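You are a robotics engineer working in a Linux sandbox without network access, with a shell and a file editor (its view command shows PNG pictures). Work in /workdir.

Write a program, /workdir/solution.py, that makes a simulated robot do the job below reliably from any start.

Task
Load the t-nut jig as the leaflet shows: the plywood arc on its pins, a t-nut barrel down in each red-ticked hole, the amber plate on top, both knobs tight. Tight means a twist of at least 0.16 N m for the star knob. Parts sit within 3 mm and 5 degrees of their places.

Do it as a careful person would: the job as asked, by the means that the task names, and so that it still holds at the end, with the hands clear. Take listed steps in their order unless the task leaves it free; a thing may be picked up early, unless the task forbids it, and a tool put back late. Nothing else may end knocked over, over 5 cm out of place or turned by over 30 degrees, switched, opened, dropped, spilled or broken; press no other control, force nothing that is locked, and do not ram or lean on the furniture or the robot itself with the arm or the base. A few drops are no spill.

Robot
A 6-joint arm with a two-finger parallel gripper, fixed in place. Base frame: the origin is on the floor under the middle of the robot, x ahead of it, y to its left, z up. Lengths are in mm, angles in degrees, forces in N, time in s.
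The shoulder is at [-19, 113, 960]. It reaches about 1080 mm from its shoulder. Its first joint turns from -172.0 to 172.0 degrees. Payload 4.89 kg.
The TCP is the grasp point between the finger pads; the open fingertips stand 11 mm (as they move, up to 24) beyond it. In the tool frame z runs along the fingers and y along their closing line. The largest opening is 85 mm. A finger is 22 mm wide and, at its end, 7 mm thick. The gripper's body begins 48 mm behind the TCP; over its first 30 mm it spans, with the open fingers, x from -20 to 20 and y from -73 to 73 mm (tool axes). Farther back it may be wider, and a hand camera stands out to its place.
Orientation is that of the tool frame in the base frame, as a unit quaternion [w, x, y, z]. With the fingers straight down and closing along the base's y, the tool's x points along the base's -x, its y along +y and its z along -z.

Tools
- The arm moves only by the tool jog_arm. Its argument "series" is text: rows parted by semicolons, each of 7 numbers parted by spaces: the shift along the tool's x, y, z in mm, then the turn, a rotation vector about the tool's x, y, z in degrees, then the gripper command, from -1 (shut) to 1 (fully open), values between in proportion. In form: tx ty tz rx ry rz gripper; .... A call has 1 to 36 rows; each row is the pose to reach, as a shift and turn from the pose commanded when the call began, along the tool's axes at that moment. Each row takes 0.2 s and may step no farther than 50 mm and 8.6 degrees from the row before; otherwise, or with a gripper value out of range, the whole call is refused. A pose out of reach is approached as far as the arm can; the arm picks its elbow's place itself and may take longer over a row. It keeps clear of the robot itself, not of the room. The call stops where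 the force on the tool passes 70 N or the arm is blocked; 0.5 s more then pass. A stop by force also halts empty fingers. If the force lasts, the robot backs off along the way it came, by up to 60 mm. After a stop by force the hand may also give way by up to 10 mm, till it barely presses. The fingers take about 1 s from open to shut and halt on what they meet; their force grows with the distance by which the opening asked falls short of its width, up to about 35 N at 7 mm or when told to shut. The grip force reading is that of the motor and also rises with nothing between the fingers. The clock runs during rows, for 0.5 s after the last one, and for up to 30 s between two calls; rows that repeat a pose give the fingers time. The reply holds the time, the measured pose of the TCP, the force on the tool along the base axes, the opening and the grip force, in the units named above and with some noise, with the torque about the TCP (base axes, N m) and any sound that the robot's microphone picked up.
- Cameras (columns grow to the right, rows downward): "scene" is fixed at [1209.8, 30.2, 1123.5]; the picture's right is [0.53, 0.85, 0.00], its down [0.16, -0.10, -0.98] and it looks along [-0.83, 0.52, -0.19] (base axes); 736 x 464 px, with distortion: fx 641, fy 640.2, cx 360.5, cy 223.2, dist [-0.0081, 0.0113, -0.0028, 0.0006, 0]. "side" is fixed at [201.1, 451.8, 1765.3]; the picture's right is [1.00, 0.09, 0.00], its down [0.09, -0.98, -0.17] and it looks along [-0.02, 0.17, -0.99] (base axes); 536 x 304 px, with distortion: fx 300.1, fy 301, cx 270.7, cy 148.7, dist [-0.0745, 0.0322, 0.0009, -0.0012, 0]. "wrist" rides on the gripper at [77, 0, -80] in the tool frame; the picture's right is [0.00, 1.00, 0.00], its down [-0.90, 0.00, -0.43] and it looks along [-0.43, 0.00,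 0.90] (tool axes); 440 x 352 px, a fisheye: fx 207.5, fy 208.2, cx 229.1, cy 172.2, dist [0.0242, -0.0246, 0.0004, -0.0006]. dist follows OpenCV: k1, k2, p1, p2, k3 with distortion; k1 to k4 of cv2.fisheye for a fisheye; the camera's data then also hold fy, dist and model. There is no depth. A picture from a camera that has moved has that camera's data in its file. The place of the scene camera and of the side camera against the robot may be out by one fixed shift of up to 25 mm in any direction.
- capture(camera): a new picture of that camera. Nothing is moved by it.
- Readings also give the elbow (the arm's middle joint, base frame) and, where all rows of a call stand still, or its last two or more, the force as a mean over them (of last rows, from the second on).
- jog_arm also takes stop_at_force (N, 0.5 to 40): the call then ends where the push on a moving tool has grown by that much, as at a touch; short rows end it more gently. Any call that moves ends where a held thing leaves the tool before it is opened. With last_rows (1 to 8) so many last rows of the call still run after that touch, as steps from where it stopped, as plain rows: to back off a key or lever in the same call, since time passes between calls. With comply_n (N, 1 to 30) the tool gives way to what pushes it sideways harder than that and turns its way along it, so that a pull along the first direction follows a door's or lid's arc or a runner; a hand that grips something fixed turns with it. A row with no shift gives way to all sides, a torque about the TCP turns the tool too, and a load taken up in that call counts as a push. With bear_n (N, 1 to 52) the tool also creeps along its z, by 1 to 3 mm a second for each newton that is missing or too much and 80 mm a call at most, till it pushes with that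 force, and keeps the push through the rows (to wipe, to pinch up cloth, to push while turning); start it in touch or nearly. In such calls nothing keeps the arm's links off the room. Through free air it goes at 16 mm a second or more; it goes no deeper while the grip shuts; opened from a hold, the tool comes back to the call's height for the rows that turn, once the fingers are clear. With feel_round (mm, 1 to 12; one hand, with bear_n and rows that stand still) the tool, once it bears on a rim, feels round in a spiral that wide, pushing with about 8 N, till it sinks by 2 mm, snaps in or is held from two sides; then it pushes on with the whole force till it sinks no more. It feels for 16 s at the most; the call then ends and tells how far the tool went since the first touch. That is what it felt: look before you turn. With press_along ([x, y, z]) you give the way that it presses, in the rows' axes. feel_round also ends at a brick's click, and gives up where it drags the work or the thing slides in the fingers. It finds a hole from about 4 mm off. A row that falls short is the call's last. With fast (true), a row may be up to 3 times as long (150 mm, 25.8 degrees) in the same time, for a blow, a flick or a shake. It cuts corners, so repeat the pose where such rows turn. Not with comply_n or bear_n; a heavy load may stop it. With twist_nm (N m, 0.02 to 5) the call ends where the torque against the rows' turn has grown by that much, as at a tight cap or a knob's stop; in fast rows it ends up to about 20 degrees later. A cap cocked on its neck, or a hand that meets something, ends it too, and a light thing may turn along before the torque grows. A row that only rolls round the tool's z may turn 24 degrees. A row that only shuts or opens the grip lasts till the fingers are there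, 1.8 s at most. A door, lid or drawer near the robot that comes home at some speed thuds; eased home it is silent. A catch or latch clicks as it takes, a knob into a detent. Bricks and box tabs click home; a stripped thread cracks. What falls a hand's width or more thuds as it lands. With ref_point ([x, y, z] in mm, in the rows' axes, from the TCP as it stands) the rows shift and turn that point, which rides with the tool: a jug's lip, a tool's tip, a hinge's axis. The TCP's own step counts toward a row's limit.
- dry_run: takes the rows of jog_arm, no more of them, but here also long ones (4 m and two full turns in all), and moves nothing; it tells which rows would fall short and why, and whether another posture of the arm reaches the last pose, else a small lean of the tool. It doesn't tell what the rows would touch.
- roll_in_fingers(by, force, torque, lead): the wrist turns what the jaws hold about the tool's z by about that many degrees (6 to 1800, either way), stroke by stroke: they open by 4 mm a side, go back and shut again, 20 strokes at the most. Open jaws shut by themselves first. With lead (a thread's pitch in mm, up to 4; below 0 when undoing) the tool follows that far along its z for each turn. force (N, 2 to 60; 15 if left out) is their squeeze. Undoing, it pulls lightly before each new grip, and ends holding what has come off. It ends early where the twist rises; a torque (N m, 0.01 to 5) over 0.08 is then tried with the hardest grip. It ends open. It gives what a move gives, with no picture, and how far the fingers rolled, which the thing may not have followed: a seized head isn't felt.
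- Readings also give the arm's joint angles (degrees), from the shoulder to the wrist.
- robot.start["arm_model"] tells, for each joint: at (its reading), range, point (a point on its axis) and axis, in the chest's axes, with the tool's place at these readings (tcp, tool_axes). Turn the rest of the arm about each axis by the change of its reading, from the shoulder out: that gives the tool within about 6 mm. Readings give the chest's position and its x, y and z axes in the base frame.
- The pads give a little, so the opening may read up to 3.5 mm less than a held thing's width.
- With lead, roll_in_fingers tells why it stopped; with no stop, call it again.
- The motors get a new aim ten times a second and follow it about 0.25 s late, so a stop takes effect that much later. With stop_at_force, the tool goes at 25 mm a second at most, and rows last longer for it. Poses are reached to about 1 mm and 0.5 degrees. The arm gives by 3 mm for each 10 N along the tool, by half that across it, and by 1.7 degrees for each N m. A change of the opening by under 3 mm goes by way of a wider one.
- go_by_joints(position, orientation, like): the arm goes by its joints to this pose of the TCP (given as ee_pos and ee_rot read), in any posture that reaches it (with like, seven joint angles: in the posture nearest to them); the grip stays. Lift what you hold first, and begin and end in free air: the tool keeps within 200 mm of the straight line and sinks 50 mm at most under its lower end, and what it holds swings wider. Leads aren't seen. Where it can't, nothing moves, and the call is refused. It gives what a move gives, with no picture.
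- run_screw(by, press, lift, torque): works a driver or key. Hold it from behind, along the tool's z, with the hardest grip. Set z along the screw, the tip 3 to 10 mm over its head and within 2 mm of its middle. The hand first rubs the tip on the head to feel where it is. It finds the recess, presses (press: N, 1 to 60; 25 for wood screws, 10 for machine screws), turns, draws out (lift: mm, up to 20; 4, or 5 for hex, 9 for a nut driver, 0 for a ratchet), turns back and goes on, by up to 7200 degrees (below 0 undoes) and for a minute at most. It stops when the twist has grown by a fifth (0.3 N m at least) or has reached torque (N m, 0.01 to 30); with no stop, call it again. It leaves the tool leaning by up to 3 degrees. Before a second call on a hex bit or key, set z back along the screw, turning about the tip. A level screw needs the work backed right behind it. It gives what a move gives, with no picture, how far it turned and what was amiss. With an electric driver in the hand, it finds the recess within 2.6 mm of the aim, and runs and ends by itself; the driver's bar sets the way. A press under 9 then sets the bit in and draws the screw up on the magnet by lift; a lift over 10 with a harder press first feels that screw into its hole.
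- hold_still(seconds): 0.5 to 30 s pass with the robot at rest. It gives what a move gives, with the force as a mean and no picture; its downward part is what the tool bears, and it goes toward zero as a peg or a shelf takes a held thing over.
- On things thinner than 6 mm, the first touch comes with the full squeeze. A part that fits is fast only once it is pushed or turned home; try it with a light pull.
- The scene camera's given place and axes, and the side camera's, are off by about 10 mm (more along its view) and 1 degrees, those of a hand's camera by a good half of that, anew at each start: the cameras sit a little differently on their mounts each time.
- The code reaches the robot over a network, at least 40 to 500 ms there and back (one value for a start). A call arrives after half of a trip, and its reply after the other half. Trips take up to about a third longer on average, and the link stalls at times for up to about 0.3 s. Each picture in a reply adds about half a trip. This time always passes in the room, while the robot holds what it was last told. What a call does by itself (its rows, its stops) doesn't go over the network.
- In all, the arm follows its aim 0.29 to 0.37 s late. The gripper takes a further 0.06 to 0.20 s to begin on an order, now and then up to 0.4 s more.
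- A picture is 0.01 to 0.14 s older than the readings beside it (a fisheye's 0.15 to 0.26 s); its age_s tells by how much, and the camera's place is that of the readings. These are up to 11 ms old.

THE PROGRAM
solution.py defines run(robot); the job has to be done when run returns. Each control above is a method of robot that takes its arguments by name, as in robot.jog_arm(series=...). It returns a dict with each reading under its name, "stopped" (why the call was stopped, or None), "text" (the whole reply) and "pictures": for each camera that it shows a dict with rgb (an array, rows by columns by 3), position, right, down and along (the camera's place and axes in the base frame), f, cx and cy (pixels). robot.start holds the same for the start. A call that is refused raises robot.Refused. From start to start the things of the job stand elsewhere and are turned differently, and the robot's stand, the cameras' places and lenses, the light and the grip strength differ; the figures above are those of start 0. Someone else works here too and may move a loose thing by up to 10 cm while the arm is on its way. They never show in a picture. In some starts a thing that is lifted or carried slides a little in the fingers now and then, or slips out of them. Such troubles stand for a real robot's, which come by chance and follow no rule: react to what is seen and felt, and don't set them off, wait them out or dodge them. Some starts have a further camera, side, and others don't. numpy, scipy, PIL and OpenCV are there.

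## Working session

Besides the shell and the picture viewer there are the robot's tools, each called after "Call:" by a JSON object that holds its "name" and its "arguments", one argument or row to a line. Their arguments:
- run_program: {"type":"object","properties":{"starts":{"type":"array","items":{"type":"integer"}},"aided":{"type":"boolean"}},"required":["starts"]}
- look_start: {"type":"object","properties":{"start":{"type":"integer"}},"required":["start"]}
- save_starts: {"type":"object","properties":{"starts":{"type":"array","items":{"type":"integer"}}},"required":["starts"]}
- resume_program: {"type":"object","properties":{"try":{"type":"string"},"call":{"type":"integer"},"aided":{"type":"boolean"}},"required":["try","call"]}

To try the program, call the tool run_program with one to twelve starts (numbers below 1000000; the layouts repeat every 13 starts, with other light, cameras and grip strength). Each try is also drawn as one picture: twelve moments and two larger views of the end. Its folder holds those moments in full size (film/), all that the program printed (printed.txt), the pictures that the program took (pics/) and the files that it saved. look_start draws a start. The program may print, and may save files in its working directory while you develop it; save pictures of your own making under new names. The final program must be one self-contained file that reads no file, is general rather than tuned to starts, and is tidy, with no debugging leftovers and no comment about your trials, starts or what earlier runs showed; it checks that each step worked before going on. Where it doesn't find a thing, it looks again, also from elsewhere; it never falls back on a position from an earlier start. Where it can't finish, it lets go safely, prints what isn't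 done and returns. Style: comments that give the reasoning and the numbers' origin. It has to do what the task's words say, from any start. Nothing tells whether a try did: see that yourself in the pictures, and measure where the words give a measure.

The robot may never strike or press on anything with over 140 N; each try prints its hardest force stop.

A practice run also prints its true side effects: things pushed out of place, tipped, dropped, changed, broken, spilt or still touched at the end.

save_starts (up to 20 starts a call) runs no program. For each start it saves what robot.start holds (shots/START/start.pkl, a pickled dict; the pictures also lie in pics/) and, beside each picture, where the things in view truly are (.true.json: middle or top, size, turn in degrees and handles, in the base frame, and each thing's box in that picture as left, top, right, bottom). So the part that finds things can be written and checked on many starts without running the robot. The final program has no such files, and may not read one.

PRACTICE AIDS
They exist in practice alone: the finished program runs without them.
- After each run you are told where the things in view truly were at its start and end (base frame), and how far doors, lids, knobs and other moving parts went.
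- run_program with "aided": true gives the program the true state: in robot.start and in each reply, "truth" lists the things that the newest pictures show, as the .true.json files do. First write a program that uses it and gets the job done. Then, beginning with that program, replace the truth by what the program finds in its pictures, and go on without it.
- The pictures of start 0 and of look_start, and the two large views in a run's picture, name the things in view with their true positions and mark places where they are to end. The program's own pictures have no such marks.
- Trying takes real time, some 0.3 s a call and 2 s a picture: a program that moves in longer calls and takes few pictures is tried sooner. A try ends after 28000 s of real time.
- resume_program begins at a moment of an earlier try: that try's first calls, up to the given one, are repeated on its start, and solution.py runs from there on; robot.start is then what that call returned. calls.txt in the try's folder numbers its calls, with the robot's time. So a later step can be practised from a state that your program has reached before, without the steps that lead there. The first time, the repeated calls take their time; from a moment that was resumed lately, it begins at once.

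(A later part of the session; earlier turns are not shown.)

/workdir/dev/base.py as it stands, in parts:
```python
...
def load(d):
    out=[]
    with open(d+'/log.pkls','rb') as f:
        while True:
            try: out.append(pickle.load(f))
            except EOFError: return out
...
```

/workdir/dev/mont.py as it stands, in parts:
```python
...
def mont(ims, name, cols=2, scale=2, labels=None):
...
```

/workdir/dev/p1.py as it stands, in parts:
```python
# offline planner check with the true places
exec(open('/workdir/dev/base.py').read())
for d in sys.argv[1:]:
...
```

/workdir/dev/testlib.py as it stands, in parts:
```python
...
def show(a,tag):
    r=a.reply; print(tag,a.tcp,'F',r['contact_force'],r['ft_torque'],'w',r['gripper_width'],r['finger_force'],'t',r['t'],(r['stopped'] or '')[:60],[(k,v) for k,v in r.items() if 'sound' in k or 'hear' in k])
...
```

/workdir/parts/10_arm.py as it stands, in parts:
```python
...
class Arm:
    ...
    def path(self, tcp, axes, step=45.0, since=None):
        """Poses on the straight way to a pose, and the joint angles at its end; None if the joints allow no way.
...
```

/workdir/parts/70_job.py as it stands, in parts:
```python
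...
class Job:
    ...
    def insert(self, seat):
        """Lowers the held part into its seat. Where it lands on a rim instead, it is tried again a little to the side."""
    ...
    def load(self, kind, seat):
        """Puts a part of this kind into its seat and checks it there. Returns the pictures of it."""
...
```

Call:
{"name": "run_program", "arguments": {
  "starts": [0,1,2,7],
  "aided": true
}}

```text
start 0: the program ran to its end; ended at 1465 s after 817 calls; force stops 0; side effects: none; picture: runs/013_start0/film.png
truly, at the start (base frame, mm): drilled plywood arc middle [-5.0, 595.0, 747.0], turned 5.0 degrees; long t-nut middle [152.0, 571.0, 747.0], turned 85.0 degrees; long t-nut middle [102.0, 555.0, 748.0], turned 55.0 degrees; long t-nut middle [108.0, 621.0, 748.0], turned 160.0 degrees; long t-nut middle [164.0, 535.0, 747.0], turned 126.0 degrees; long t-nut middle [-25.0, 679.0, 748.0], turned 130.0 degrees; long t-nut middle [112.0, 859.0, 748.0], turned -41.0 degrees; amber pressure plate middle [301.0, 565.0, 745.0], turned 177.0 degrees; star knob middle [475.0, 862.0, 753.0], turned -97.0 degrees; star knob middle [192.0, 645.0, 753.0], turned 15.0 degrees; black spacer middle [580.0, 661.0, 765.0], turned 0.0 degrees
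truly, at the end (base frame, mm): drilled plywood arc middle [57.0, 664.0, 757.0], turned 1.0 degrees; long t-nut middle [152.0, 571.0, 747.0], turned 85.0 degrees; long t-nut middle [102.0, 555.0, 748.0], turned 55.0 degrees; long t-nut middle [108.0, 620.0, 748.0], turned 162.0 degrees; long t-nut middle [164.0, 535.0, 747.0], turned 126.0 degrees; long t-nut middle [-31.0, 710.0, 747.0], turned -134.0 degrees; long t-nut middle [112.0, 859.0, 748.0], turned -41.0 degrees; amber pressure plate middle [301.0, 565.0, 745.0], turned 177.0 degrees; star knob middle [475.0, 862.0, 753.0], turned -97.0 degrees; star knob middle [192.0, 645.0, 753.0], turned 15.0 degrees; t-nut board middle [-85.0, 788.0, 749.0], turned 0.0 degrees; leaflet middle [269.0, 1035.0, 873.0], turned 9.0 degrees
Looking again: the arm fell short of its aim (stopped in row 6: the held thing left the tool; the commanded pose is now the measured one).
Looking again: no plywood arc can be taken.
Looking again: no plywood arc can be taken.
Looking again: no plywood arc can be taken.
Looking again: no plywood arc can be taken.
Looking again: no plywood arc can be taken.
Traceback (most recent call last):
  File "solution.py", line 1479, in run
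    try: _run(Spy(robot))
         ~~~~^^^^^^^^^^^^
  File "solution.py", line 1412, in run
    Job(Arm(robot)).work()
    ~~~~~~~~~~~~~~~~~~~~^^
  File "solution.py", line 1401, in work
    ticked = ticked_holes(self.load(Arc, arc), arc)
                          ~~~~~~~~~^^^^^^^^^^
  File "solution.py", line 1459, in g
    try: r=f(self,*a,**k)
           ~^^^^^^^^^^^^^
  File "solution.py", line 1396, in load
    raise Trouble('the %s could not be loaded' % kind.name)
<run_path>.Trouble: the plywood arc could not be loaded

real 1177 sim 1465 pics 230

start 1: the program ran to its end; ended at 1559 s after 823 calls; force stops 0; side effects: none; picture: runs/013_start1/film.png
truly, at the start (base frame, mm): drilled plywood arc middle [481.0, 458.0, 747.0], turned -40.0 degrees; long t-nut middle [680.0, 585.0, 748.0], turned -34.0 degrees; long t-nut middle [423.0, 564.0, 748.0], turned 107.0 degrees; long t-nut middle [512.0, 505.0, 748.0], turned 95.0 degrees; long t-nut middle [471.0, 422.0, 747.0], turned -76.0 degrees; long t-nut middle [517.0, 335.0, 748.0], turned 84.0 degrees; long t-nut middle [467.0, 546.0, 748.0], turned 170.0 degrees; amber pressure plate middle [737.0, 196.0, 745.0], turned -30.0 degrees; star knob middle [950.0, 244.0, 753.0], turned 24.0 degrees; star knob middle [961.0, 345.0, 753.0], turned -137.0 degrees; black spacer middle [948.0, 57.0, 765.0], turned -45.0 degrees
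truly, at the end (base frame, mm): drilled plywood arc middle [717.0, 434.0, 765.0], turned -45.0 degrees; long t-nut middle [742.0, 458.0, 774.0], turned -49.0 degrees; long t-nut middle [676.0, 457.0, 774.0], turned 77.0 degrees; long t-nut middle [724.0, 440.0, 774.0], turned 80.0 degrees; long t-nut middle [740.0, 393.0, 774.0], turned -98.0 degrees; long t-nut middle [764.0, 403.0, 774.0], turned -112.0 degrees; long t-nut middle [686.0, 481.0, 774.0], turned -175.0 degrees; amber pressure plate middle [723.0, 440.0, 786.0], turned -45.0 degrees; star knob middle [950.0, 244.0, 753.0], turned 24.0 degrees; star knob middle [961.0, 345.0, 753.0], turned -137.0 degrees; t-nut board middle [568.0, 617.0, 749.0], turned -45.0 degrees; leaflet middle [798.0, 657.0, 873.0], turned -48.0 degrees
Looking again: the arm fell short of its aim (stopped in row 1: the held thing left the tool; the commanded pose is now the measured one).
Looking again: the arm fell short of its aim (stopped in row 3: the held thing left the tool; the commanded pose is now the measured one).
Looking again: the amber plate does not sit right.
Looking again: no amber plate can be taken.
Looking again: no amber plate can be taken.
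Looking again: no amber plate can be taken.
Looking again: no amber plate can be taken.
Looking again: the arm fell short of its aim (None).
Traceback (most recent call last):
  File "solution.py", line 1479, in run
    try: _run(Spy(robot))
         ~~~~^^^^^^^^^^^^
  File "solution.py", line 1412, in run
    Job(Arm(robot)).work()
    ~~~~~~~~~~~~~~~~~~~~^^
  File "solution.py", line 1405, in work
    self.load(Plate, Pose(jig(at_height(STUDS.mean(axis=0), plate)), jig.axes))
    ~~~~~~~~~^^^^^^^^^^^^^^^^^^^^^^^^^^^^^^^^^^^^^^^^^^^^^^^^^^^^^^^^^^^^^^^^^^
  File "solution.py", line 1459, in g
    try: r=f(self,*a,**k)
           ~^^^^^^^^^^^^^
  File "solution.py", line 1396, in load
    raise Trouble('the %s could not be loaded' % kind.name)
<run_path>.Trouble: the amber plate could not be loaded

real 1264 sim 1559 pics 204

start 2: the program ran to its end; ended at 779 s after 512 calls; force stops 0; side effects: none; picture: runs/013_start2/film.png
truly, at the start (base frame, mm): drilled plywood arc middle [128.0, 680.0, 747.0], turned 1.0 degrees; long t-nut middle [341.0, 636.0, 748.0], turned -61.0 degrees; long t-nut middle [15.0, 844.0, 748.0], turned -176.0 degrees; long t-nut middle [180.0, 578.0, 748.0], turned -98.0 degrees; long t-nut middle [316.0, 564.0, 748.0], turned 176.0 degrees; long t-nut middle [247.0, 886.0, 748.0], turned 160.0 degrees; long t-nut middle [352.0, 720.0, 748.0], turned 42.0 degrees; amber pressure plate middle [562.0, 628.0, 745.0], turned 4.0 degrees; star knob middle [571.0, 843.0, 753.0], turned -9.0 degrees; star knob middle [615.0, 771.0, 753.0], turned 103.0 degrees
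truly, at the end (base frame, mm): drilled plywood arc middle [350.0, 814.0, 765.0], turned 0.0 degrees; long t-nut middle [350.0, 824.0, 774.0], turned -61.0 degrees; long t-nut middle [396.0, 802.0, 774.0], turned 154.0 degrees; long t-nut middle [305.0, 802.0, 774.0], turned -143.0 degrees; long t-nut middle [295.0, 826.0, 774.0], turned -139.0 degrees; long t-nut middle [406.0, 825.0, 774.0], turned 129.0 degrees; long t-nut middle [350.0, 849.0, 774.0], turned 56.0 degrees; amber pressure plate middle [350.0, 822.0, 786.0], turned 0.0 degrees; star knob middle [571.0, 843.0, 753.0], turned -9.0 degrees; star knob middle [615.0, 771.0, 753.0], turned 103.0 degrees; black spacer middle [780.0, 711.0, 765.0], turned 0.0 degrees; end bushing middle [780.0, 759.0, 767.0], turned 0.0 degrees; left peg board middle [780.0, 783.0, 760.0], turned 0.0 degrees; middle bushing middle [780.0, 807.0, 770.0], turned 0.0 degrees; purple pen blank middle [780.0, 855.0, 784.0], turned 0.0 degrees; right peg board middle [1080.0, 783.0, 760.0], turned 0.0 degrees
Looking again: the amber plate does not sit right.
Looking again: the hand has no room or no reach there.
Looking again: the hand has no room or no reach there.
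Looking again: the hand has no room or no reach there.
Looking again: the hand has no room or no reach there.
Looking again: the hand has no room or no reach there.
Traceback (most recent call last):
  File "solution.py", line 1479, in run
    try: _run(Spy(robot))
         ~~~~^^^^^^^^^^^^
  File "solution.py", line 1412, in run
    Job(Arm(robot)).work()
    ~~~~~~~~~~~~~~~~~~~~^^
  File "solution.py", line 1405, in work
    self.load(Plate, Pose(jig(at_height(STUDS.mean(axis=0), plate)), jig.axes))
    ~~~~~~~~~^^^^^^^^^^^^^^^^^^^^^^^^^^^^^^^^^^^^^^^^^^^^^^^^^^^^^^^^^^^^^^^^^^
  File "solution.py", line 1459, in g
    try: r=f(self,*a,**k)
           ~^^^^^^^^^^^^^
  File "solution.py", line 1396, in load
    raise Trouble('the %s could not be loaded' % kind.name)
<run_path>.Trouble: the amber plate could not be loaded

real 708 sim 779 pics 122

start 7: the program ran to its end; ended at 832 s after 584 calls; force stops 0; side effects: none; picture: runs/013_start7/film.png
truly, at the start (base frame, mm): drilled plywood arc middle [128.0, 599.0, 747.0], turned -13.0 degrees; long t-nut middle [-88.0, 884.0, 748.0], turned 17.0 degrees; long t-nut middle [134.0, 846.0, 748.0], turned -88.0 degrees; long t-nut middle [-142.0, 699.0, 748.0], turned 132.0 degrees; long t-nut middle [213.0, 874.0, 748.0], turned 40.0 degrees; long t-nut middle [97.0, 666.0, 748.0], turned -140.0 degrees; long t-nut middle [345.0, 687.0, 748.0], turned -137.0 degrees; amber pressure plate middle [451.0, 648.0, 745.0], turned 179.0 degrees; star knob middle [439.0, 838.0, 753.0], turned -29.0 degrees; star knob middle [502.0, 770.0, 753.0], turned 122.0 degrees
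truly, at the end (base frame, mm): drilled plywood arc middle [200.0, 764.0, 765.0], turned 0.0 degrees; long t-nut middle [246.0, 752.0, 774.0], turned 2.0 degrees; long t-nut middle [200.0, 799.0, 774.0], turned -88.0 degrees; long t-nut middle [145.0, 775.0, 774.0], turned 133.0 degrees; long t-nut middle [255.0, 775.0, 774.0], turned 40.0 degrees; long t-nut middle [154.0, 752.0, 774.0], turned -139.0 degrees; long t-nut middle [200.0, 773.0, 774.0], turned -152.0 degrees; amber pressure plate middle [200.0, 772.0, 786.0], turned 180.0 degrees; star knob middle [439.0, 838.0, 753.0], turned -29.0 degrees; star knob middle [502.0, 770.0, 753.0], turned 122.0 degrees; purple pen blank middle [630.0, 805.0, 784.0], turned 0.0 degrees; middle bushing middle [630.0, 757.0, 770.0], turned 0.0 degrees; end bushing middle [630.0, 709.0, 767.0], turned 0.0 degrees; left peg board middle [630.0, 733.0, 760.0], turned 0.0 degrees; black spacer middle [630.0, 661.0, 765.0], turned 0.0 degrees; leaflet middle [780.0, 997.0, 873.0], turned 0.0 degrees
Looking again: the amber plate does not sit right.
Looking again: no amber plate can be taken.
Looking again: no amber plate can be taken.
Looking again: no amber plate can be taken.
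Looking again: no amber plate can be taken.
Looking again: no amber plate can be taken.
Traceback (most recent call last):
  File "solution.py", line 1479, in run
    try: _run(Spy(robot))
         ~~~~^^^^^^^^^^^^
  File "solution.py", line 1412, in run
    Job(Arm(robot)).work()
    ~~~~~~~~~~~~~~~~~~~~^^
  File "solution.py", line 1405, in work
    self.load(Plate, Pose(jig(at_height(STUDS.mean(axis=0), plate)), jig.axes))
    ~~~~~~~~~^^^^^^^^^^^^^^^^^^^^^^^^^^^^^^^^^^^^^^^^^^^^^^^^^^^^^^^^^^^^^^^^^^
  File "solution.py", line 1459, in g
    try: r=f(self,*a,**k)
           ~^^^^^^^^^^^^^
  File "solution.py", line 1396, in load
    raise Trouble('the %s could not be loaded' % kind.name)
<run_path>.Trouble: the amber plate could not be loaded

real 737 sim 832 pics 147
```

```bash
cd /workdir; ls runs/013_start0; grep -n "" runs/013_start0/trace.txt | sed -n '/> fetch/,$p' | head -42 | cut -c1-260; echo; grep -n -B9 -A4 "TEXT" runs/013_start1/trace.txt | cut -c1-260 | head -60
```

```text
calls.txt
film
film.png
log.pkls
pics
printed.txt
solution.py
trace.txt
169:  > fetch Arc
170:   < choose [P([ -5.9  609.59 761.13] rv[   8.71 -179.79   -0.  ]) 75.00]  0s
171:   > grasp Arc@[ -4.37 593.85 747.29]/0 P([ -5.9  609.59 761.13] rv[   8.71 -179.79   -0.  ]) 75.00
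172:    #148 jog_ t262 [ -6.  609.9 821.5] yaw 185.39 lean 0.12 side -0.11 w 75.2 F [0.6 0.2 0.9] rows 3   
173:    #149 jog_ t264 [ -4.4 609.8 790.9] yaw 185.39 lean 0.23 side -0.10 w 75.2 F [-0.5 -0.1 -1. ] rows 2   
174:    > confirm Arc@[ -4.37 593.85 747.29]/0
175:     #151 pic 43
176:     < strayed [P([ -4.22 591.75 739.79] rv[0.01 0.02 5.51]) 0.32] of P([ -4.15 591.52 739.79] rv[0.01 0.03 5.55]) rel P([-0.05  0.23 -0.  ] rv[-0.   -0.01 -0.04]) TRUE [-5.0, 595.0, 747.0] yaw 5.0 tilt 0 0s
177:    #152 jog_ t269 [ -6.3 608.9 760.1] yaw 185.39 lean 0.23 side 0.01 w 75.2 F [0.6 0.6 1. ] rows 11 {'comply_n': 20, 'stop_at_force': 6}  
178:    > confirm Arc@[ -4.37 593.85 747.29]/0
179:     #154 pic 44
180:     < strayed [P([ -4.09 591.98 739.75] rv[0.01 0.03 5.54]) 0.48] of P([ -4.15 591.52 739.79] rv[0.01 0.03 5.55]) rel P([ 0.1   0.45 -0.04] rv[-0.    0.   -0.01]) TRUE [-5.0, 595.0, 747.0] yaw 5.0 tilt 0 0s
181:    #155 jog_ t273 [ -6.3 608.8 760.4] yaw 185.39 lean 0.23 side -0.10 w 62.5 F [ 0.2  0.2 -1.2] rows 2   
182:    #156 jog_ t275 [ -6.7 609.3 789.9] yaw 185.39 lean 0.23 side -0.10 w 62.5 F [ 0.4  0.2 -1.2] rows 6 {'comply_n': 20}  
183:  > insert P([150.27 760.61 757.77] rv[0.   0.   0.02])
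184:   < choose [P([149.81 778.22 778.28] rv[  -0.22 -179.8    -0.  ]) 72.00]  0s
185:   #157 jog_ t276 [ -6.  608.4 837.6] yaw 185.39 lean 0.23 side 0.01 w 62.5 F [ 0.4  0.2 -1.3] rows 2   
186:   #158 jog_ t279 [146.9 774.6 836.6] yaw 180.23 lean 0.12 side -0.46 w 0.0 F [-0.1 -0.3 -0.3] rows 6  stopped in row 6: the held thing left the tool; the commanded pose is now the measured one 
187:   TEXT t: 278.7 | ee_pos: [146.9, 774.6, 836.6] | ee_rot: [-0.001, -0.002, 1.0, -0.004] | contact_force: [-0.1, -0.3, -0.3] | ft_torque: [-0.02, -0.04, -0.01] | gripper_width: 0.0 | finger_force: 26.5 | joint angles: [73.7, 47.8, 0.0, 67.3, 114.6, 90.0, 7
188:  <! insert the arm fell short of its aim (stopped in row 6: the held thing left the tool; the commanded pose is now the measured one)
189:  > free_hand 
190:   #160 jog_ t282 [146.8 774.6 836.7] yaw 180.23 lean 0.12 side -0.46 w 7.8 F [ 1.   0.2 -0.1] rows 2   
191:   #161 jog_ t284 [146.5 774.  867.2] yaw 180.23 lean 0.12 side -0.46 w 7.8 F [-0.1 -0.5 -0.2] rows 6 {'comply_n': 20}  
192:  > take_stock 
193:   > rise 
194:    #162 jog_ t285 [147.5 773.5 938.7] yaw 180.23 lean 0.12 side -0.46 w 7.8 F [ 0.5 -0.3 -0.3] rows 3   
195:    #163 jog_ t289 [150.6 640.3 940.4] yaw 269.93 lean -8.11 side 0.17 w 85.4 F [-1.   0.4 -0.4] rows 13   
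196:   #164 jog_ t291 [-120.5  608.4  941.7] yaw -89.77 lean -8.11 side -0.18 w 85.4 F [-0.2 -0.1 -0.2] rows 7   
197:   #166 pic 45
198:   #167 jog_ t295 [-118.3  847.4  942.7] yaw -89.76 lean -7.95 side -0.02 w 85.4 F [0.4 0.3 0.7] rows 6   
199:   #169 pic 46
200:   #170 jog_ t298 [ 90.1 846.9 942.6] yaw -89.67 lean -8.11 side 0.14 w 85.4 F [ 0.3 -0.6  0. ] rows 5   
201:   #172 pic 47
202:   #173 jog_ t302 [ 89.  606.8 939.3] yaw -89.84 lean -8.44 side -0.01 w 85.4 F [ 0.1 -0.6 -0.2] rows 6   
203:   #175 pic 48
204:   #176 jog_ t306 [298.7 608.6 939.7] yaw -89.67 lean -8.11 side 0.14 w 85.4 F [ 0.2  0.  -0.5] rows 5   
205:   #178 pic 49
206:   #179 jog_ t310 [300.8 848.5 942.2] yaw -89.67 lean -8.03 side 0.06 w 85.4 F [ 0.1 -0.9  0.5] rows 6   
207:   #181 pic 50
208:   #182 jog_ t314 [476.6 814.7 941.3] yaw -89.76 lean -8.11 side -0.02 w 85.4 F [ 0.6  0.7 -0.8] rows 5   
209:   #184 pic 51
210:   #185 jog_ t318 [501.8 607.2 940.6] yaw -89.76 lean -8.11 side -0.02 w 85.4 F [ 0.5 -0.1  0.2] rows 5   

181-    > confirm Arc@[480.21 457.65 747.04]/0
182-     #157 pic 44
183-     < strayed [P([478.77 455.99 739.57] rv[  0.04   0.07 -40.36]) 0.26] of P([478.7  455.88 739.54] rv[  0.04   0.05 -40.3 ]) rel P([-0.02  0.13  0.03] rv[-0.    0.01 -0.06]) TRUE [481.0, 458.0, 747.0] yaw -40.0 tilt 0 0s
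184-    #158 jog_ t310 [526.2 421.9 760.9] yaw -65.25 lean -0.22 side -0.13 w 62.0 F [-0.4 -0.2  0.9] rows 2   
185-    #159 jog_ t312 [526.4 421.7 790.4] yaw -65.25 lean -0.06 side -0.10 w 62.0 F [-0.6 -0.1 -1.4] rows 6 {'comply_n': 20}  
186-  > insert P([714.41 431.52 757.44] rv[  0.     0.   -45.01])
187-   < choose [P([758.85 393.78 778.56] rv[-147.46  102.87    0.07]) 72.00]  0s
188-   #160 jog_ t314 [527.  422.7 837.1] yaw -65.25 lean -0.25 side 0.03 w 56.2 F [-0.6  0.3  0.4] rows 2   
189-   #161 jog_ t315 [527.5 422.4 837.1] yaw -65.25 lean -0.25 side 0.03 w 0.0 F [-0.4  0.2  0.2] rows 6  stopped in row 1: the held thing left the tool; the commanded pose is now the measured one 
190:   TEXT t: 314.7 | ee_pos: [527.5, 422.4, 837.1] | ee_rot: [-0.001, 0.842, -0.539, -0.002] | contact_force: [-0.4, 0.2, 0.2] | ft_torque: [0.02, 0.03, 0.01] | gripper_width: 0.0 | finger_force: 26.4 | joint angles: [29.8, 30.0, 0.0, 99.5, 129.5, 89.8, -85.
191-  <! insert the arm fell short of its aim (stopped in row 1: the held thing left the tool; the commanded pose is now the measured one)
192-  > free_hand 
193-   #163 jog_ t318 [527.1 422.6 837.1] yaw -65.25 lean -0.25 side 0.03 w 8.0 F [-0.3  0.6 -0.1] rows 2   
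194-   #164 jog_ t320 [527.  422.4 867.3] yaw -65.25 lean -0.25 side 0.03 w 8.0 F [-0.3 -0.1  0.6] rows 6 {'comply_n': 20}  
--
648-    #462 jog_ t883 [508.3 328.8 769.8] yaw 209.72 lean -29.72 side -0.09 w 17.5 F [-0.1  0.6 -0.1] rows 11 {'comply_n': 20, 'stop_at_force': 6}  
649-    > confirm Nut@[517.07 334.15 747.09]/180 s28
650-     #464 pic 114
651-     < strayed [P([516.61 334.15 754.74] rv[  -0. -180.   -0.]) 0.50] of P([517.11 334.15 754.74] rv[  -0. -180.   -0.]) rel P([0.5 0.  0. ] rv[0. 0. 0.]) TRUE [517.0, 335.0, 748.0] yaw 84.0 tilt 180 0s
652-    #465 jog_ t887 [508.2 329.1 771.9] yaw 209.74 lean -29.85 side -0.01 w 9.0 F [-1.7 -0.4  4.6] rows 2   
653-    #466 jog_ t889 [508.1 328.9 800. ] yaw 209.72 lean -29.72 side -0.09 w 9.0 F [ 0.4  0.  -0.3] rows 6 {'comply_n': 20}  
654-   > set_down 
655-    < choose [P([504.   417.74 761.33] rv[  58.83 -101.9    38.21]) 18.00]  0s
656-    #467 jog_ t891 [508.3 332.3 799.4] yaw 210.77 lean -27.16 side -1.62 w 0.0 F [-0.6  0.5  1. ] rows 14  stopped in row 3: the held thing left the tool; the commanded pose is now the measured one 
657:    TEXT t: 890.9 | ee_pos: [508.3, 332.3, 799.4] | ee_rot: [0.23, -0.261, 0.936, 0.049] | contact_force: [-0.6, 0.5, 1.0] | ft_torque: [-0.05, -0.03, -0.03] | gripper_width: 0.0 | finger_force: 30.6 | joint angles: [21.3, 28.0, 0.0, 131.0, 185.9, 87.1, -9
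658-   <! set_down the arm fell short of its aim (stopped in row 3: the held thing left the tool; the commanded pose is now the measured one)
659-  <! fetch the arm fell short of its aim (stopped in row 3: the held thing left the tool; the commanded pose is now the measured one)
660-  > free_hand 
661-   #469 jog_ t894 [508.7 332.1 799.2] yaw 210.70 lean -27.45 side -1.44 w 8.2 F [-0.2  0.4 -0.5] rows 2   
```

```bash
cd /workdir; for s in 1 2 7; do echo == $s; grep -E "< strayed|share|^ *> (insert|sits|confirm)" runs/013_start$s/trace.txt | sed 's/^ *//' | sed -E 's/\[P\([^)]*\) ([0-9.inf]+)\] of P\((\[[^]]*\]) rv[^)]*\)/\1 at \2/' | awk '/^>/{printf "\n%s %s ",$2,($2=="insert"?"":"");next} /^share/{printf "sh%s ",$2;next} {printf "%s",$0}' | grep -v "^confirm" | cut -c1-200; done
```

```text
== 1

insert  
insert  < strayed 2.12 at [715.02 430.46 792.  ] rel P([-0.23  0.77 -0.05] rv[-0.06 -0.02 -0.64]) TRUE [718.0, 434.0, 800.0] yaw -46.0 tilt 0 0s
sits  < strayed 1.00 at [714.41 431.52 757.44] rel P([0.22 0.12 0.17] rv[-0.11  0.28 -0.22]) TRUE [717.0, 434.0, 765.0] yaw -45.0 tilt 0 1s
insert  sh0.83 < strayed 0.39 at [678.15 455.94 792.94] rel P([-0.19 -0.33  0.07] rv[-1.57  0.89  5.03]) TRUE [679.0, 456.0, 801.0] yaw 76.0 tilt 0 0s
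sits  sh0.81 < strayed 0.73 at [675.77 457.34 765.74] rel P([ 0.31  0.66 -0.04] rv[ 0.74  0.29 17.02]) TRUE [676.0, 458.0, 774.0] yaw 76.0 tilt 0 0s
insert  sh0.76 < strayed 0.31 at [684.34 482.31 792.78] rel P([ 0.28 -0.13  0.02] rv[ 0.65 -1.02  3.53]) TRUE [684.0, 482.0, 801.0] yaw -175.0 tilt 0 0s
sits  sh0.79 < strayed 0.87 at [685.47 480.75 765.74] rel P([ 0.48  0.67 -0.28] rv[  2.45  -0.9  -13.95]) TRUE [686.0, 481.0, 774.0] yaw -175.0 tilt 0 0s
insert  sh0.79 < strayed 1.08 at [723.36 440.78 789.41] rel P([ 0.07 -0.91  0.45] rv[ 0.17  0.64 -1.3 ]) TRUE [724.0, 441.0, 798.0] yaw 80.0 tilt 0 0s
sits  sh0.81 < strayed 0.94 at [723.37 440.47 765.74] rel P([ 0.93  0.14 -0.  ] rv[  1.06  -1.52 -13.98]) TRUE [724.0, 441.0, 774.0] yaw 80.0 tilt 0 0s
insert  sh0.74 < strayed 1.23 at [743.58 457.46 792.45] rel P([-0.13 -1.23 -0.04] rv[-0.23 -0.43  1.13]) TRUE [744.0, 457.0, 800.0] yaw -49.0 tilt 1 0s
sits  sh0.83 < strayed 0.66 at [741.29 458.39 765.74] rel P([ 0.48 -0.24  0.38] rv[  0.3   -0.88 -13.39]) TRUE [742.0, 458.0, 774.0] yaw -49.0 tilt 0 0s
insert  sh0.79 < strayed 1.33 at [740.06 392.96 793.17] rel P([ 1.06 -0.57  0.59] rv[ 0.13 -2.95 -0.36]) TRUE [741.0, 393.0, 801.0] yaw -98.0 tilt 1 0s
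sits  sh0.85 < strayed 0.61 at [740.22 392.87 765.74] rel P([-0.46 -0.04 -0.4 ] rv[ 0.28  2.19 15.66]) TRUE [740.0, 393.0, 774.0] yaw -98.0 tilt 0 0s
insert  sh0.91 < strayed 0.22 at [765.4  401.68 793.02] rel P([-0.1   0.07  0.05] rv[1.01 0.07 2.89]) TRUE [766.0, 402.0, 801.0] yaw -113.0 tilt 0 0s
sits  sh0.84 < strayed 0.51 at [763.63 402.57 765.74] rel P([-0.12 -0.49  0.01] rv[ 0.02  0.7  13.21]) TRUE [764.0, 403.0, 774.0] yaw -112.0 tilt 0 0s
insert  sh1.00 < strayed 2.09 at [727.55 436.17 818.91] rel P([ 0.58 -0.45 -0.66] rv[0.21 0.5  0.04]) TRUE [728.0, 436.0, 824.0] yaw -45.0 tilt 0 0s
sits  sh0.63 < strayed 2.45 at [722.89 440.   781.04] rel P([0.14 0.2  1.02] rv[-1.61  0.25  0.23]) TRUE [723.0, 440.0, 786.0] yaw -45.0 tilt 0 0s
== 2

insert  < strayed 1.63 at [350.09 810.86 788.49] rel P([-0.36  1.56 -0.1 ] rv[-0.01 -0.11  0.01]) TRUE [350.0, 815.0, 796.0] yaw 0.0 tilt 0 0s
sits  < strayed 0.46 at [349.78 810.53 757.5 ] rel P([-0.11  0.34 -0.07] rv[-0.13 -0.09  0.01]) TRUE [350.0, 814.0, 765.0] yaw 0.0 tilt 0 1s
insert  sh0.76 < strayed 1.31 at [302.97 799.82 795.27] rel P([ 1.04 -0.76  0.23] rv[-0.57 -0.89  0.38]) TRUE [303.0, 800.0, 803.0] yaw -142.0 tilt 1 0s
sits  sh0.82 < strayed 0.61 at [304.21 801.47 765.8 ] rel P([ 0.47 -0.35 -0.17] rv[ 0.25 -0.42 12.72]) TRUE [305.0, 802.0, 774.0] yaw -142.0 tilt 0 0s
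insert  sh0.85 < strayed 0.74 at [294.11 822.88 792.17] rel P([ 0.42  0.61 -0.05] rv[  0.23  -1.48 -17.56]) TRUE [294.0, 824.0, 800.0] yaw -139.0 tilt 1 0s
sits  sh0.77 < strayed 0.69 at [294.51 824.88 765.8 ] rel P([-0.64  0.24  0.04] rv[-0.9   2.47 12.55]) TRUE [295.0, 826.0, 774.0] yaw -139.0 tilt 0 0s
insert  sh0.88 < strayed 0.85 at [348.46 823.   791.57] rel P([-0.71 -0.34  0.3 ] rv[-0.43  0.66  0.09]) TRUE [349.0, 824.0, 799.0] yaw -61.0 tilt 0 0s
sits  sh0.81 < strayed 0.85 at [349.78 823.2  765.8 ] rel P([-0.61  0.57 -0.15] rv[ -0.31   0.76 -14.37]) TRUE [350.0, 824.0, 774.0] yaw -61.0 tilt 0 0s
insert  sh0.75 < strayed 1.03 at [351.43 848.69 792.11] rel P([-0.69 -0.45  0.43] rv[-0.84 -0.81 -0.13]) TRUE [351.0, 849.0, 800.0] yaw 56.0 tilt 0 0s
sits  sh0.79 < strayed 1.97 at [349.78 848.54 765.8 ] rel P([-1.9  -0.19  0.48] rv[-0.25  3.56 10.22]) TRUE [349.0, 849.0, 774.0] yaw 56.0 tilt 0 0s
insert  sh0.91 < strayed 0.48 at [394.23 803.09 792.11] rel P([ 0.23 -0.42 -0.01] rv[-0.41 -1.6  -7.34]) TRUE [394.0, 803.0, 800.0] yaw 154.0 tilt 1 0s
sits  sh0.77 < strayed 0.72 at [395.36 801.46 765.8 ] rel P([-0.59  0.35 -0.2 ] rv[ 0.57  2.2  13.69]) TRUE [396.0, 802.0, 774.0] yaw 154.0 tilt 0 0s
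insert  sh0.75 < strayed 0.26 at [402.44 826.16 791.98] rel P([-0.06 -0.22 -0.11] rv[-0.31 -0.41 -5.82]) TRUE [403.0, 826.0, 800.0] yaw 129.0 tilt 0 0s
sits  sh0.84 < strayed 0.56 at [405.06 824.88 765.8 ] rel P([-0.11 -0.55 -0.  ] rv[-1.49  0.98 15.76]) TRUE [406.0, 825.0, 774.0] yaw 129.0 tilt 0 0s
insert  sh0.98 < strayed 2.91 at [352.63 822.4  819.49] rel P([ 0.42 -0.65 -0.39] rv[2.01 0.57 0.05]) TRUE [353.0, 822.0, 825.0] yaw 0.0 tilt 0 0s
sits  sh0.69 < strayed 2.63 at [349.78 822.53 781.1 ] rel P([ 0.5  -0.05 -0.07] rv[-2.56  0.41  0.34]) TRUE [350.0, 822.0, 786.0] yaw 0.0 tilt 0 0s
== 7

insert  < strayed 1.08 at [202.34 758.68 789.4 ] rel P([-0.29  0.43 -0.01] rv[-0.27 -0.05  0.26]) TRUE [202.0, 763.0, 797.0] yaw 0.0 tilt 0 0s
sits  < strayed 0.68 at [200.05 760.13 757.37] rel P([-0.08  0.47  0.14] rv[-0.15  0.19  0.04]) TRUE [200.0, 764.0, 765.0] yaw 0.0 tilt 0 1s
insert  sh0.82 < strayed 1.19 at [152.47 750.38 790.99] rel P([-0.86 -0.8   0.19] rv[-2.61  0.07 -1.28]) TRUE [152.0, 751.0, 799.0] yaw -139.0 tilt 0 0s
sits  sh0.77 < strayed 1.31 at [154.49 751.   765.67] rel P([-0.91 -0.67  0.68] rv[ -2.77   1.39 -16.94]) TRUE [154.0, 752.0, 774.0] yaw -139.0 tilt 0 0s
insert  sh0.88 < strayed 0.32 at [143.87 776.1  791.68] rel P([ 0.02  0.08 -0.23] rv[ 0.46  0.71 18.5 ]) TRUE [144.0, 777.0, 800.0] yaw 133.0 tilt 0 0s
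sits  sh0.70 < strayed 0.73 at [144.76 774.4  765.67] rel P([-0.48 -0.49  0.24] rv[ -1.66   2.97 -21.  ]) TRUE [145.0, 775.0, 774.0] yaw 133.0 tilt 0 0s
insert  sh0.88 < strayed 1.09 at [202.64 774.15 790.43] rel P([ 0.96 -0.5   0.12] rv[-1.34 -1.45 -2.56]) TRUE [203.0, 775.0, 799.0] yaw -152.0 tilt 0 0s
sits  sh0.72 < strayed 0.89 at [200.03 772.8  765.67] rel P([-0.32 -0.29 -0.69] rv[ -1.74   2.93 -18.86]) TRUE [200.0, 773.0, 774.0] yaw -152.0 tilt 0 0s
insert  sh0.79 < strayed 0.88 at [199.85 798.87 795.44] rel P([ 0.26 -0.83 -0.11] rv[-1.35  0.09 -4.24]) TRUE [200.0, 799.0, 804.0] yaw -88.0 tilt 1 0s
sits  sh0.73 < strayed 0.51 at [200.   798.14 765.67] rel P([-0.46  0.21  0.06] rv[ 2.74  2.36 18.89]) TRUE [200.0, 799.0, 774.0] yaw -88.0 tilt 0 0s
insert  sh0.85 < strayed 1.59 at [243.63 752.16 792.36] rel P([ 1.35 -0.84  0.13] rv[-1.41 -1.5  -3.52]) TRUE [244.0, 752.0, 801.0] yaw 2.0 tilt 1 0s
sits  sh0.73 < strayed 0.93 at [245.64 751.14 765.67] rel P([-0.57 -0.6   0.41] rv[-0.58  3.34 20.71]) TRUE [246.0, 752.0, 774.0] yaw 2.0 tilt 0 0s
insert  sh0.78 < strayed 0.76 at [255.34 774.63 792.22] rel P([ 0.02 -0.76  0.03] rv[-0.63 -1.73 -5.31]) TRUE [255.0, 775.0, 800.0] yaw 40.0 tilt 0 0s
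sits  sh0.71 < strayed 1.25 at [255.31 774.56 765.67] rel P([-1.23 -0.16  0.12] rv[-0.08  1.9  21.74]) TRUE [255.0, 775.0, 774.0] yaw 40.0 tilt 0 0s
insert  sh0.98 < strayed 4.26 at [197.96 774.3  819.14] rel P([ 0.25 -0.7  -1.34] rv[ 1.38  0.89 -0.05]) TRUE [198.0, 774.0, 825.0] yaw -179.0 tilt 0 0s
sits  sh0.64 < strayed 4.37 at [200.04 772.13 780.97] rel P([-0.16 -1.26  1.63] rv[-2.    0.59  0.2 ]) TRUE [200.0, 772.0, 786.0] yaw 180.0 tilt 0 0s
```

```bash
cd /workdir; grep -h TEXT runs/013_start0/trace.txt | head -1 | cut -c280-; grep -h TEXT runs/013_start1/trace.txt | cut -c280- | cut -c1-400; ls runs/013_start0/pics | head -5; cat dev/mont.py; cat > dev/show.py <<'E'
# show.py out run pic-indices... : montage of logged pictures
import sys,pickle,numpy as np,cv2
sys.path.insert(0,'/workdir/dev'); from mont import mont
L=[]
with open(sys.argv[2]+'/log.pkls','rb') as f:
    while True:
        try: L.append(pickle.load(f))
        except EOFError: break
ims=[]
for k in sys.argv[3:]:
    e=L[int(k)]; im=e['pic']['rgb'][...,2::-1].copy(); cv2.putText(im,'%s %s'%(k,e['tag'][-30:]),(4,14),0,0.45,(0,255,255),1); ims.append(im)
mont(ims,sys.argv[1],min(len(ims),4) if len(ims)!=6 else 3,1.0 if len(ims)>3 else 1.4)
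E
python3 dev/show.py v/a.png runs/013_start0 43 44 45 46 47 48 53 54
```

```text
04.4, 1247.6] | joints allow a turn about the t ... .6, 90.0, 73.4] | elbow: [143.2, 304.4, 1247.6] | joints allow a turn about the tool's z of: [100.0, -240.0] | chest position: [0.1, 0.1, 960.0] | chest axes: [[1.0, -0.0001, 0.0], [0.0001, 1.0, 0.0], [0.0, 0.0, 1.0]] | stopped in row 6: the held thing left the tool; the commanded pose is now the measured one
.4, 1327.3] | joints allow a turn about the too ... 8, -85.0] | elbow: [240.3, 111.4, 1327.3] | joints allow a turn about the tool's z of: [260.0, -90.0] | chest position: [0.2, 0.3, 960.2] | chest axes: [[1.0, -0.0001, -0.0002], [0.0001, 1.0, 0.0], [0.0002, 0.0, 1.0]] | stopped in row 1: the held thing left the tool; the commanded pose is now the measured one
.4, 1333.7] | joints allow a turn about the tool ... ] | elbow: [243.6, 79.4, 1333.7] | joints allow a turn about the tool's z of: [180.0, -160.0] | chest position: [-0.3, 0.6, 960.2] | chest axes: [[1.0, 0.0003, 0.0003], [-0.0003, 1.0, -0.0003], [-0.0003, 0.0003, 1.0]] | stopped in row 3: the held thing left the tool; the commanded pose is now the measured one
000_scene.json
000_scene.png
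000_side.json
000_side.png
000_wrist.json
import pickle, cv2, numpy as np, sys
def mont(ims, name, cols=2, scale=2, labels=None):
    out=[]
    for i,im in enumerate(ims):
        im=cv2.resize(np.ascontiguousarray(im),None,fx=scale,fy=scale,interpolation=cv2.INTER_CUBIC)
        if labels is not None: cv2.putText(im,str(labels[i]),(5,20),0,0.6,(0,255,255),2)
        out.append(im)
    h=max(o.shape[0] for o in out); w=max(o.shape[1] for o in out)
    out=[cv2.copyMakeBorder(o,0,h-o.shape[0],0,w-o.shape[1],0) for o in out]
    while len(out)%cols: out.append(out[0]*0)
    cv2.imwrite(name,np.vstack([np.hstack(out[i:i+cols]) for i in range(0,len(out),cols)]))
if __name__=='__main__':
    L=pickle.load(open(sys.argv[1],'rb'))
    idx=[int(i) for i in sys.argv[3].split(',')]
    mont([L[i]['pic']['rgb'][:,:,::-1] for i in idx],sys.argv[2],int(sys.argv[4]),float(sys.argv[5]),[f"{i} {L[i]['tag']}" for i in idx])
```

View /workdir/v/a.png

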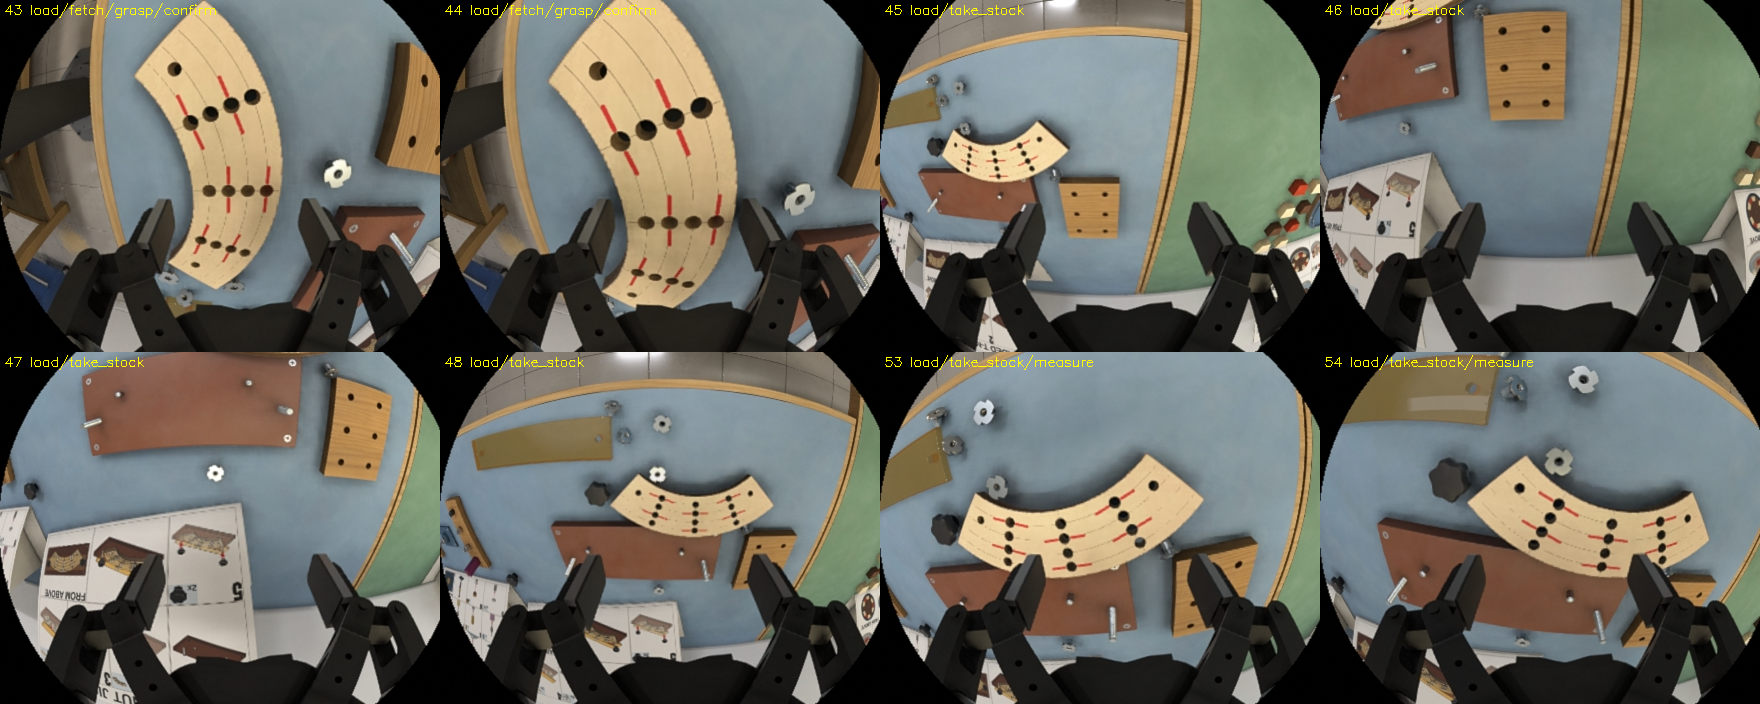

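```bash
cd /workdir; for s in 1 2 7; do echo -n "tries $s: "; awk '/> insert/{if(n)printf "%d ",n; n=0; f=1} /< insert/{f=0} f&&/comply_n.: 2,/{n++} END{print n}' runs/013_start$s/trace.txt; done; sed -n '/> insert/,/< sits/p' runs/013_start7/trace.txt | grep -v -E "pic|share|choose" | sed -n '1,62p' | sed -E "s/rows //; s/stopped in.*asked.*/TOUCH/; s/'//g" | cut -c1-170
```

```text
tries 1: 1 1 1 1 1 1 1 1
tries 2: 6 1 1 1 1 1 1 1
tries 7: 1 1 1 1 1 1 1 1
  > insert P([200.05 760.13 757.37] rv[0.   0.   0.09])
   #130 jog_ t188 [131.3 612.6 834.7] yaw -12.97 lean 0.01 side 0.11 w 62.2 F [-0.2 -0.6 -1.4] 2   
   #131 jog_ t189 [203.  776.4 834.2] yaw -0.23 lean 0.00 side 0.00 w 62.2 F [-0.6 -0.5 -1.3] 4   
   #132 jog_ t190 [202.  776.5 810.5] yaw -0.23 lean 0.00 side 0.11 w 62.2 F [-0.3 -0.2 -0.9] 1   
   < strayed [P([202.05 759.11 789.38] rv[-0.15 -0.01 -0.06]) 1.08] of P([202.34 758.68 789.4 ] rv[ 0.12  0.04 -0.32]) rel P([-0.29  0.43 -0.01] rv[-0.27 -0.05  0.26]) TR
   > square [[ 1.  0.  0.]
 [ 0. -1. -0.]
 [ 0.  0. -1.]]
    #135 jog_ t193 [201.  777.4 810.3] yaw 0.34 lean 0.00 side 0.00 w 62.2 F [0.  0.  0.1] 4   
    #136 jog_ t195 [201.  777.5 810.7] yaw 0.34 lean 0.00 side 0.00 w 62.2 F [-1.1  1.2 -1.1] 4   
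    #137 jog_ t196 [200.8 777.6 811. ] yaw 0.00 lean 0.00 side -0.11 w 62.2 F [ 1.1  0.3 -0.2] 4   
    #138 jog_ t198 [200.4 777.8 810.7] yaw 0.46 lean 0.00 side -0.11 w 62.2 F [ 0.1  0.6 -1.1] 4   
    #139 jog_ t199 [200.4 777.7 810.1] yaw -0.23 lean -0.11 side -0.11 w 62.2 F [ 0.4 -0.6 -0.9] 4   
   #140 jog_ t201 [200.3 778.3 793.3] yaw -0.11 lean -0.11 side -0.11 w 62.2 F [-0.1 -0.2 -0.3] 6 {comply_n: 20, stop_at_force: 10}  
   #141 jog_ t206 [200.3 778.  778.7] yaw -0.11 lean 0.00 side 0.11 w 62.2 F [0.1 0.4 0.3] 18 {comply_n: 2, stop_at_force: 6} TOUCH
  < insert 72.00  18s
  > release 72.00
   #142 jog_ t207 [200.3 778.  778.7] yaw -0.11 lean 0.00 side 0.00 w 71.7 F [-0.6  0.5  0. ] 2   
   #143 jog_ t209 [200.3 777.8 808.6] yaw -0.11 lean 0.00 side 0.11 w 71.7 F [1.  1.2 0.4] 6 {comply_n: 20}  
  < release Arc@[200.29 762.3  765.2 ]/0  2s
  #144 jog_ t210 [199.2 777.2 847.4] yaw -0.11 lean 0.00 side 0.00 w 71.7 F [-0.9  0.6  0.1] 2   
  #145 jog_ t214 [154.7 765.  847.3] yaw 259.86 lean -0.01 side -0.16 w 84.8 F [ 0.3  0.2 -0.6] 14   
  #148 jog_ t217 [245.4 766.4 847.4] yaw -80.02 lean 0.00 side 0.00 w 84.8 F [ 0.1 -0.8  0.1] 3   
  > sits Arc@[200.05 762.47 764.87]/0 [V V]
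   < strayed [P([199.97 760.6  757.51] rv[-0.15  0.19  0.12]) 0.68] of P([200.05 760.13 757.37] rv[0.   0.   0.09]) rel P([-0.08  0.47  0.14] rv[-0.15  0.19  0.04]) TRUE 
  < sits True  1s
  > insert P([154.49 751.   765.67] rv[0.   0.   0.09])
   #160 jog_ t231 [ 96.4 663.7 825.5] yaw 255.14 lean -0.02 side -0.16 w 22.3 F [ 0.7 -0.3  0.7] 1   
   #161 jog_ t233 [151.9 750.6 824.5] yaw 255.14 lean -0.02 side -0.16 w 22.3 F [ 0.2  0.2 -0.4] 3   
   < strayed [P([151.61 749.58 791.18] rv[-2.62  0.09 -1.28]) 1.19] of P([152.47 750.38 790.99] rv[-0.01  0.02 -0.  ]) rel P([-0.86 -0.8   0.19] rv[-2.61  0.07 -1.28]) TR
   #164 jog_ t236 [152.6 750.5 808.6] yaw 255.14 lean -0.02 side -0.16 w 22.3 F [ 0.   0.4 -0.1] 6 {comply_n: 20, stop_at_force: 10}  
   #165 jog_ t239 [153.9 751.1 798.8] yaw 255.14 lean -0.09 side -0.07 w 22.3 F [ 0.3 -1.1  4.7] 13 {comply_n: 2, stop_at_force: 6}  
  < insert 32.00  9s
  > release 32.00
   #166 jog_ t241 [153.9 751.1 798.9] yaw 255.14 lean -0.02 side -0.16 w 32.7 F [0.1 0.  0.3] 2   
   #167 jog_ t243 [153.8 751.  829. ] yaw 255.14 lean -0.02 side -0.16 w 32.7 F [0.1 0.1 0.3] 6 {comply_n: 20}  
  < release Nut@[154.67 751.22 773.04]/0 s47  2s
  #168 jog_ t244 [154.1 751.1 848.2] yaw 255.14 lean -0.02 side -0.16 w 32.7 F [0.5 1.1 0.5] 1   
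  #169 jog_ t246 [154.8 750.8 848.4] yaw 260.02 lean -0.01 side -0.16 w 85.3 F [ 0.5 -0.7  0.2] 1   
  #172 jog_ t250 [154.3 751.3 848.8] yaw 179.89 lean -0.11 side -0.11 w 85.3 F [ 0.  -0.2 -0.7] 11   
  > sits Nut@[154.53 751.   773.32]/0 s47 [V V]
   < strayed [P([153.58 750.33 766.35] rv[ -2.77   1.39 -16.86]) 1.31] of P([154.49 751.   765.67] rv[0.   0.   0.09]) rel P([-0.91 -0.67  0.68] rv[ -2.77   1.39 -16.94])
  < sits True  0s
  > insert P([144.76 774.4  765.67] rv[0.   0.   0.09])
   #184 jog_ t266 [-142.5  698.5  851. ] yaw -75.21 lean -0.09 side 0.07 w 22.2 F [0.  0.2 0.1] 2   
   #185 jog_ t268 [143.4 775.7 850.8] yaw -75.21 lean -0.11 side 0.23 w 22.2 F [ 0.7 -0.1  0.3] 7   
   #186 jog_ t269 [144.4 775.9 825.3] yaw -75.21 lean -0.09 side 0.07 w 22.2 F [-0.2  0.1  0.1] 1   
   < strayed [P([143.89 776.18 791.45] rv[ 0.45  0.72 18.5 ]) 0.32] of P([143.87 776.1  791.68] rv[-0.02  0.01 -0.  ]) rel P([ 0.02  0.08 -0.23] rv[ 0.46  0.71 18.5 ]) TR
   #189 jog_ t272 [144.3 774.  808.8] yaw -75.21 lean -0.09 side 0.07 w 22.2 F [-0.1  0.  -0.5] 6 {comply_n: 20, stop_at_force: 10}  
   #190 jog_ t276 [145.4 774.2 799.6] yaw -75.21 lean -0.09 side 0.07 w 22.2 F [-0.7 -0.1  0.9] 12 {comply_n: 2, stop_at_force: 6} TOUCH
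  < insert 32.00  10s
  > release 32.00
   #191 jog_ t277 [145.4 774.2 799.6] yaw -75.21 lean -0.09 side 0.07 w 32.3 F [ 0.4  0.1 -1.1] 2   
   #192 jog_ t279 [145.2 774.2 829.2] yaw -75.21 lean -0.09 side 0.07 w 32.3 F [-0.2  1.1  0.6] 6 {comply_n: 20}  
  < release Nut@[145.01 774.4  773.43]/0 s47  3s
  #193 jog_ t280 [146.  773.7 848.5] yaw -75.21 lean -0.09 side 0.07 w 32.7 F [-0.4  0.5 -0.5] 1   
  #194 jog_ t282 [145.3 774.4 848.5] yaw 259.77 lean -0.07 side 0.09 w 85.3 F [ 0.9  0.3 -1.4] 4   
  #197 jog_ t286 [145.2 774.4 848.4] yaw 179.89 lean -0.11 side 0.00 w 85.3 F [-0.2 -1.1  0. ] 11   
  > sits Nut@[144.79 774.4  773.32]/0 s47 [V V]
   < strayed [P([144.28 773.91 765.91] rv[ -1.66   2.97 -20.91]) 0.73] of P([144.76 774.4  765.67] rv[0.   0.   0.09]) rel P([-0.48 -0.49  0.24] rv[ -1.66   2.97 -21.  ])
  < sits True  0s
  > insert P([200.03 772.8  765.67] rv[0.   0.   0.09])
```

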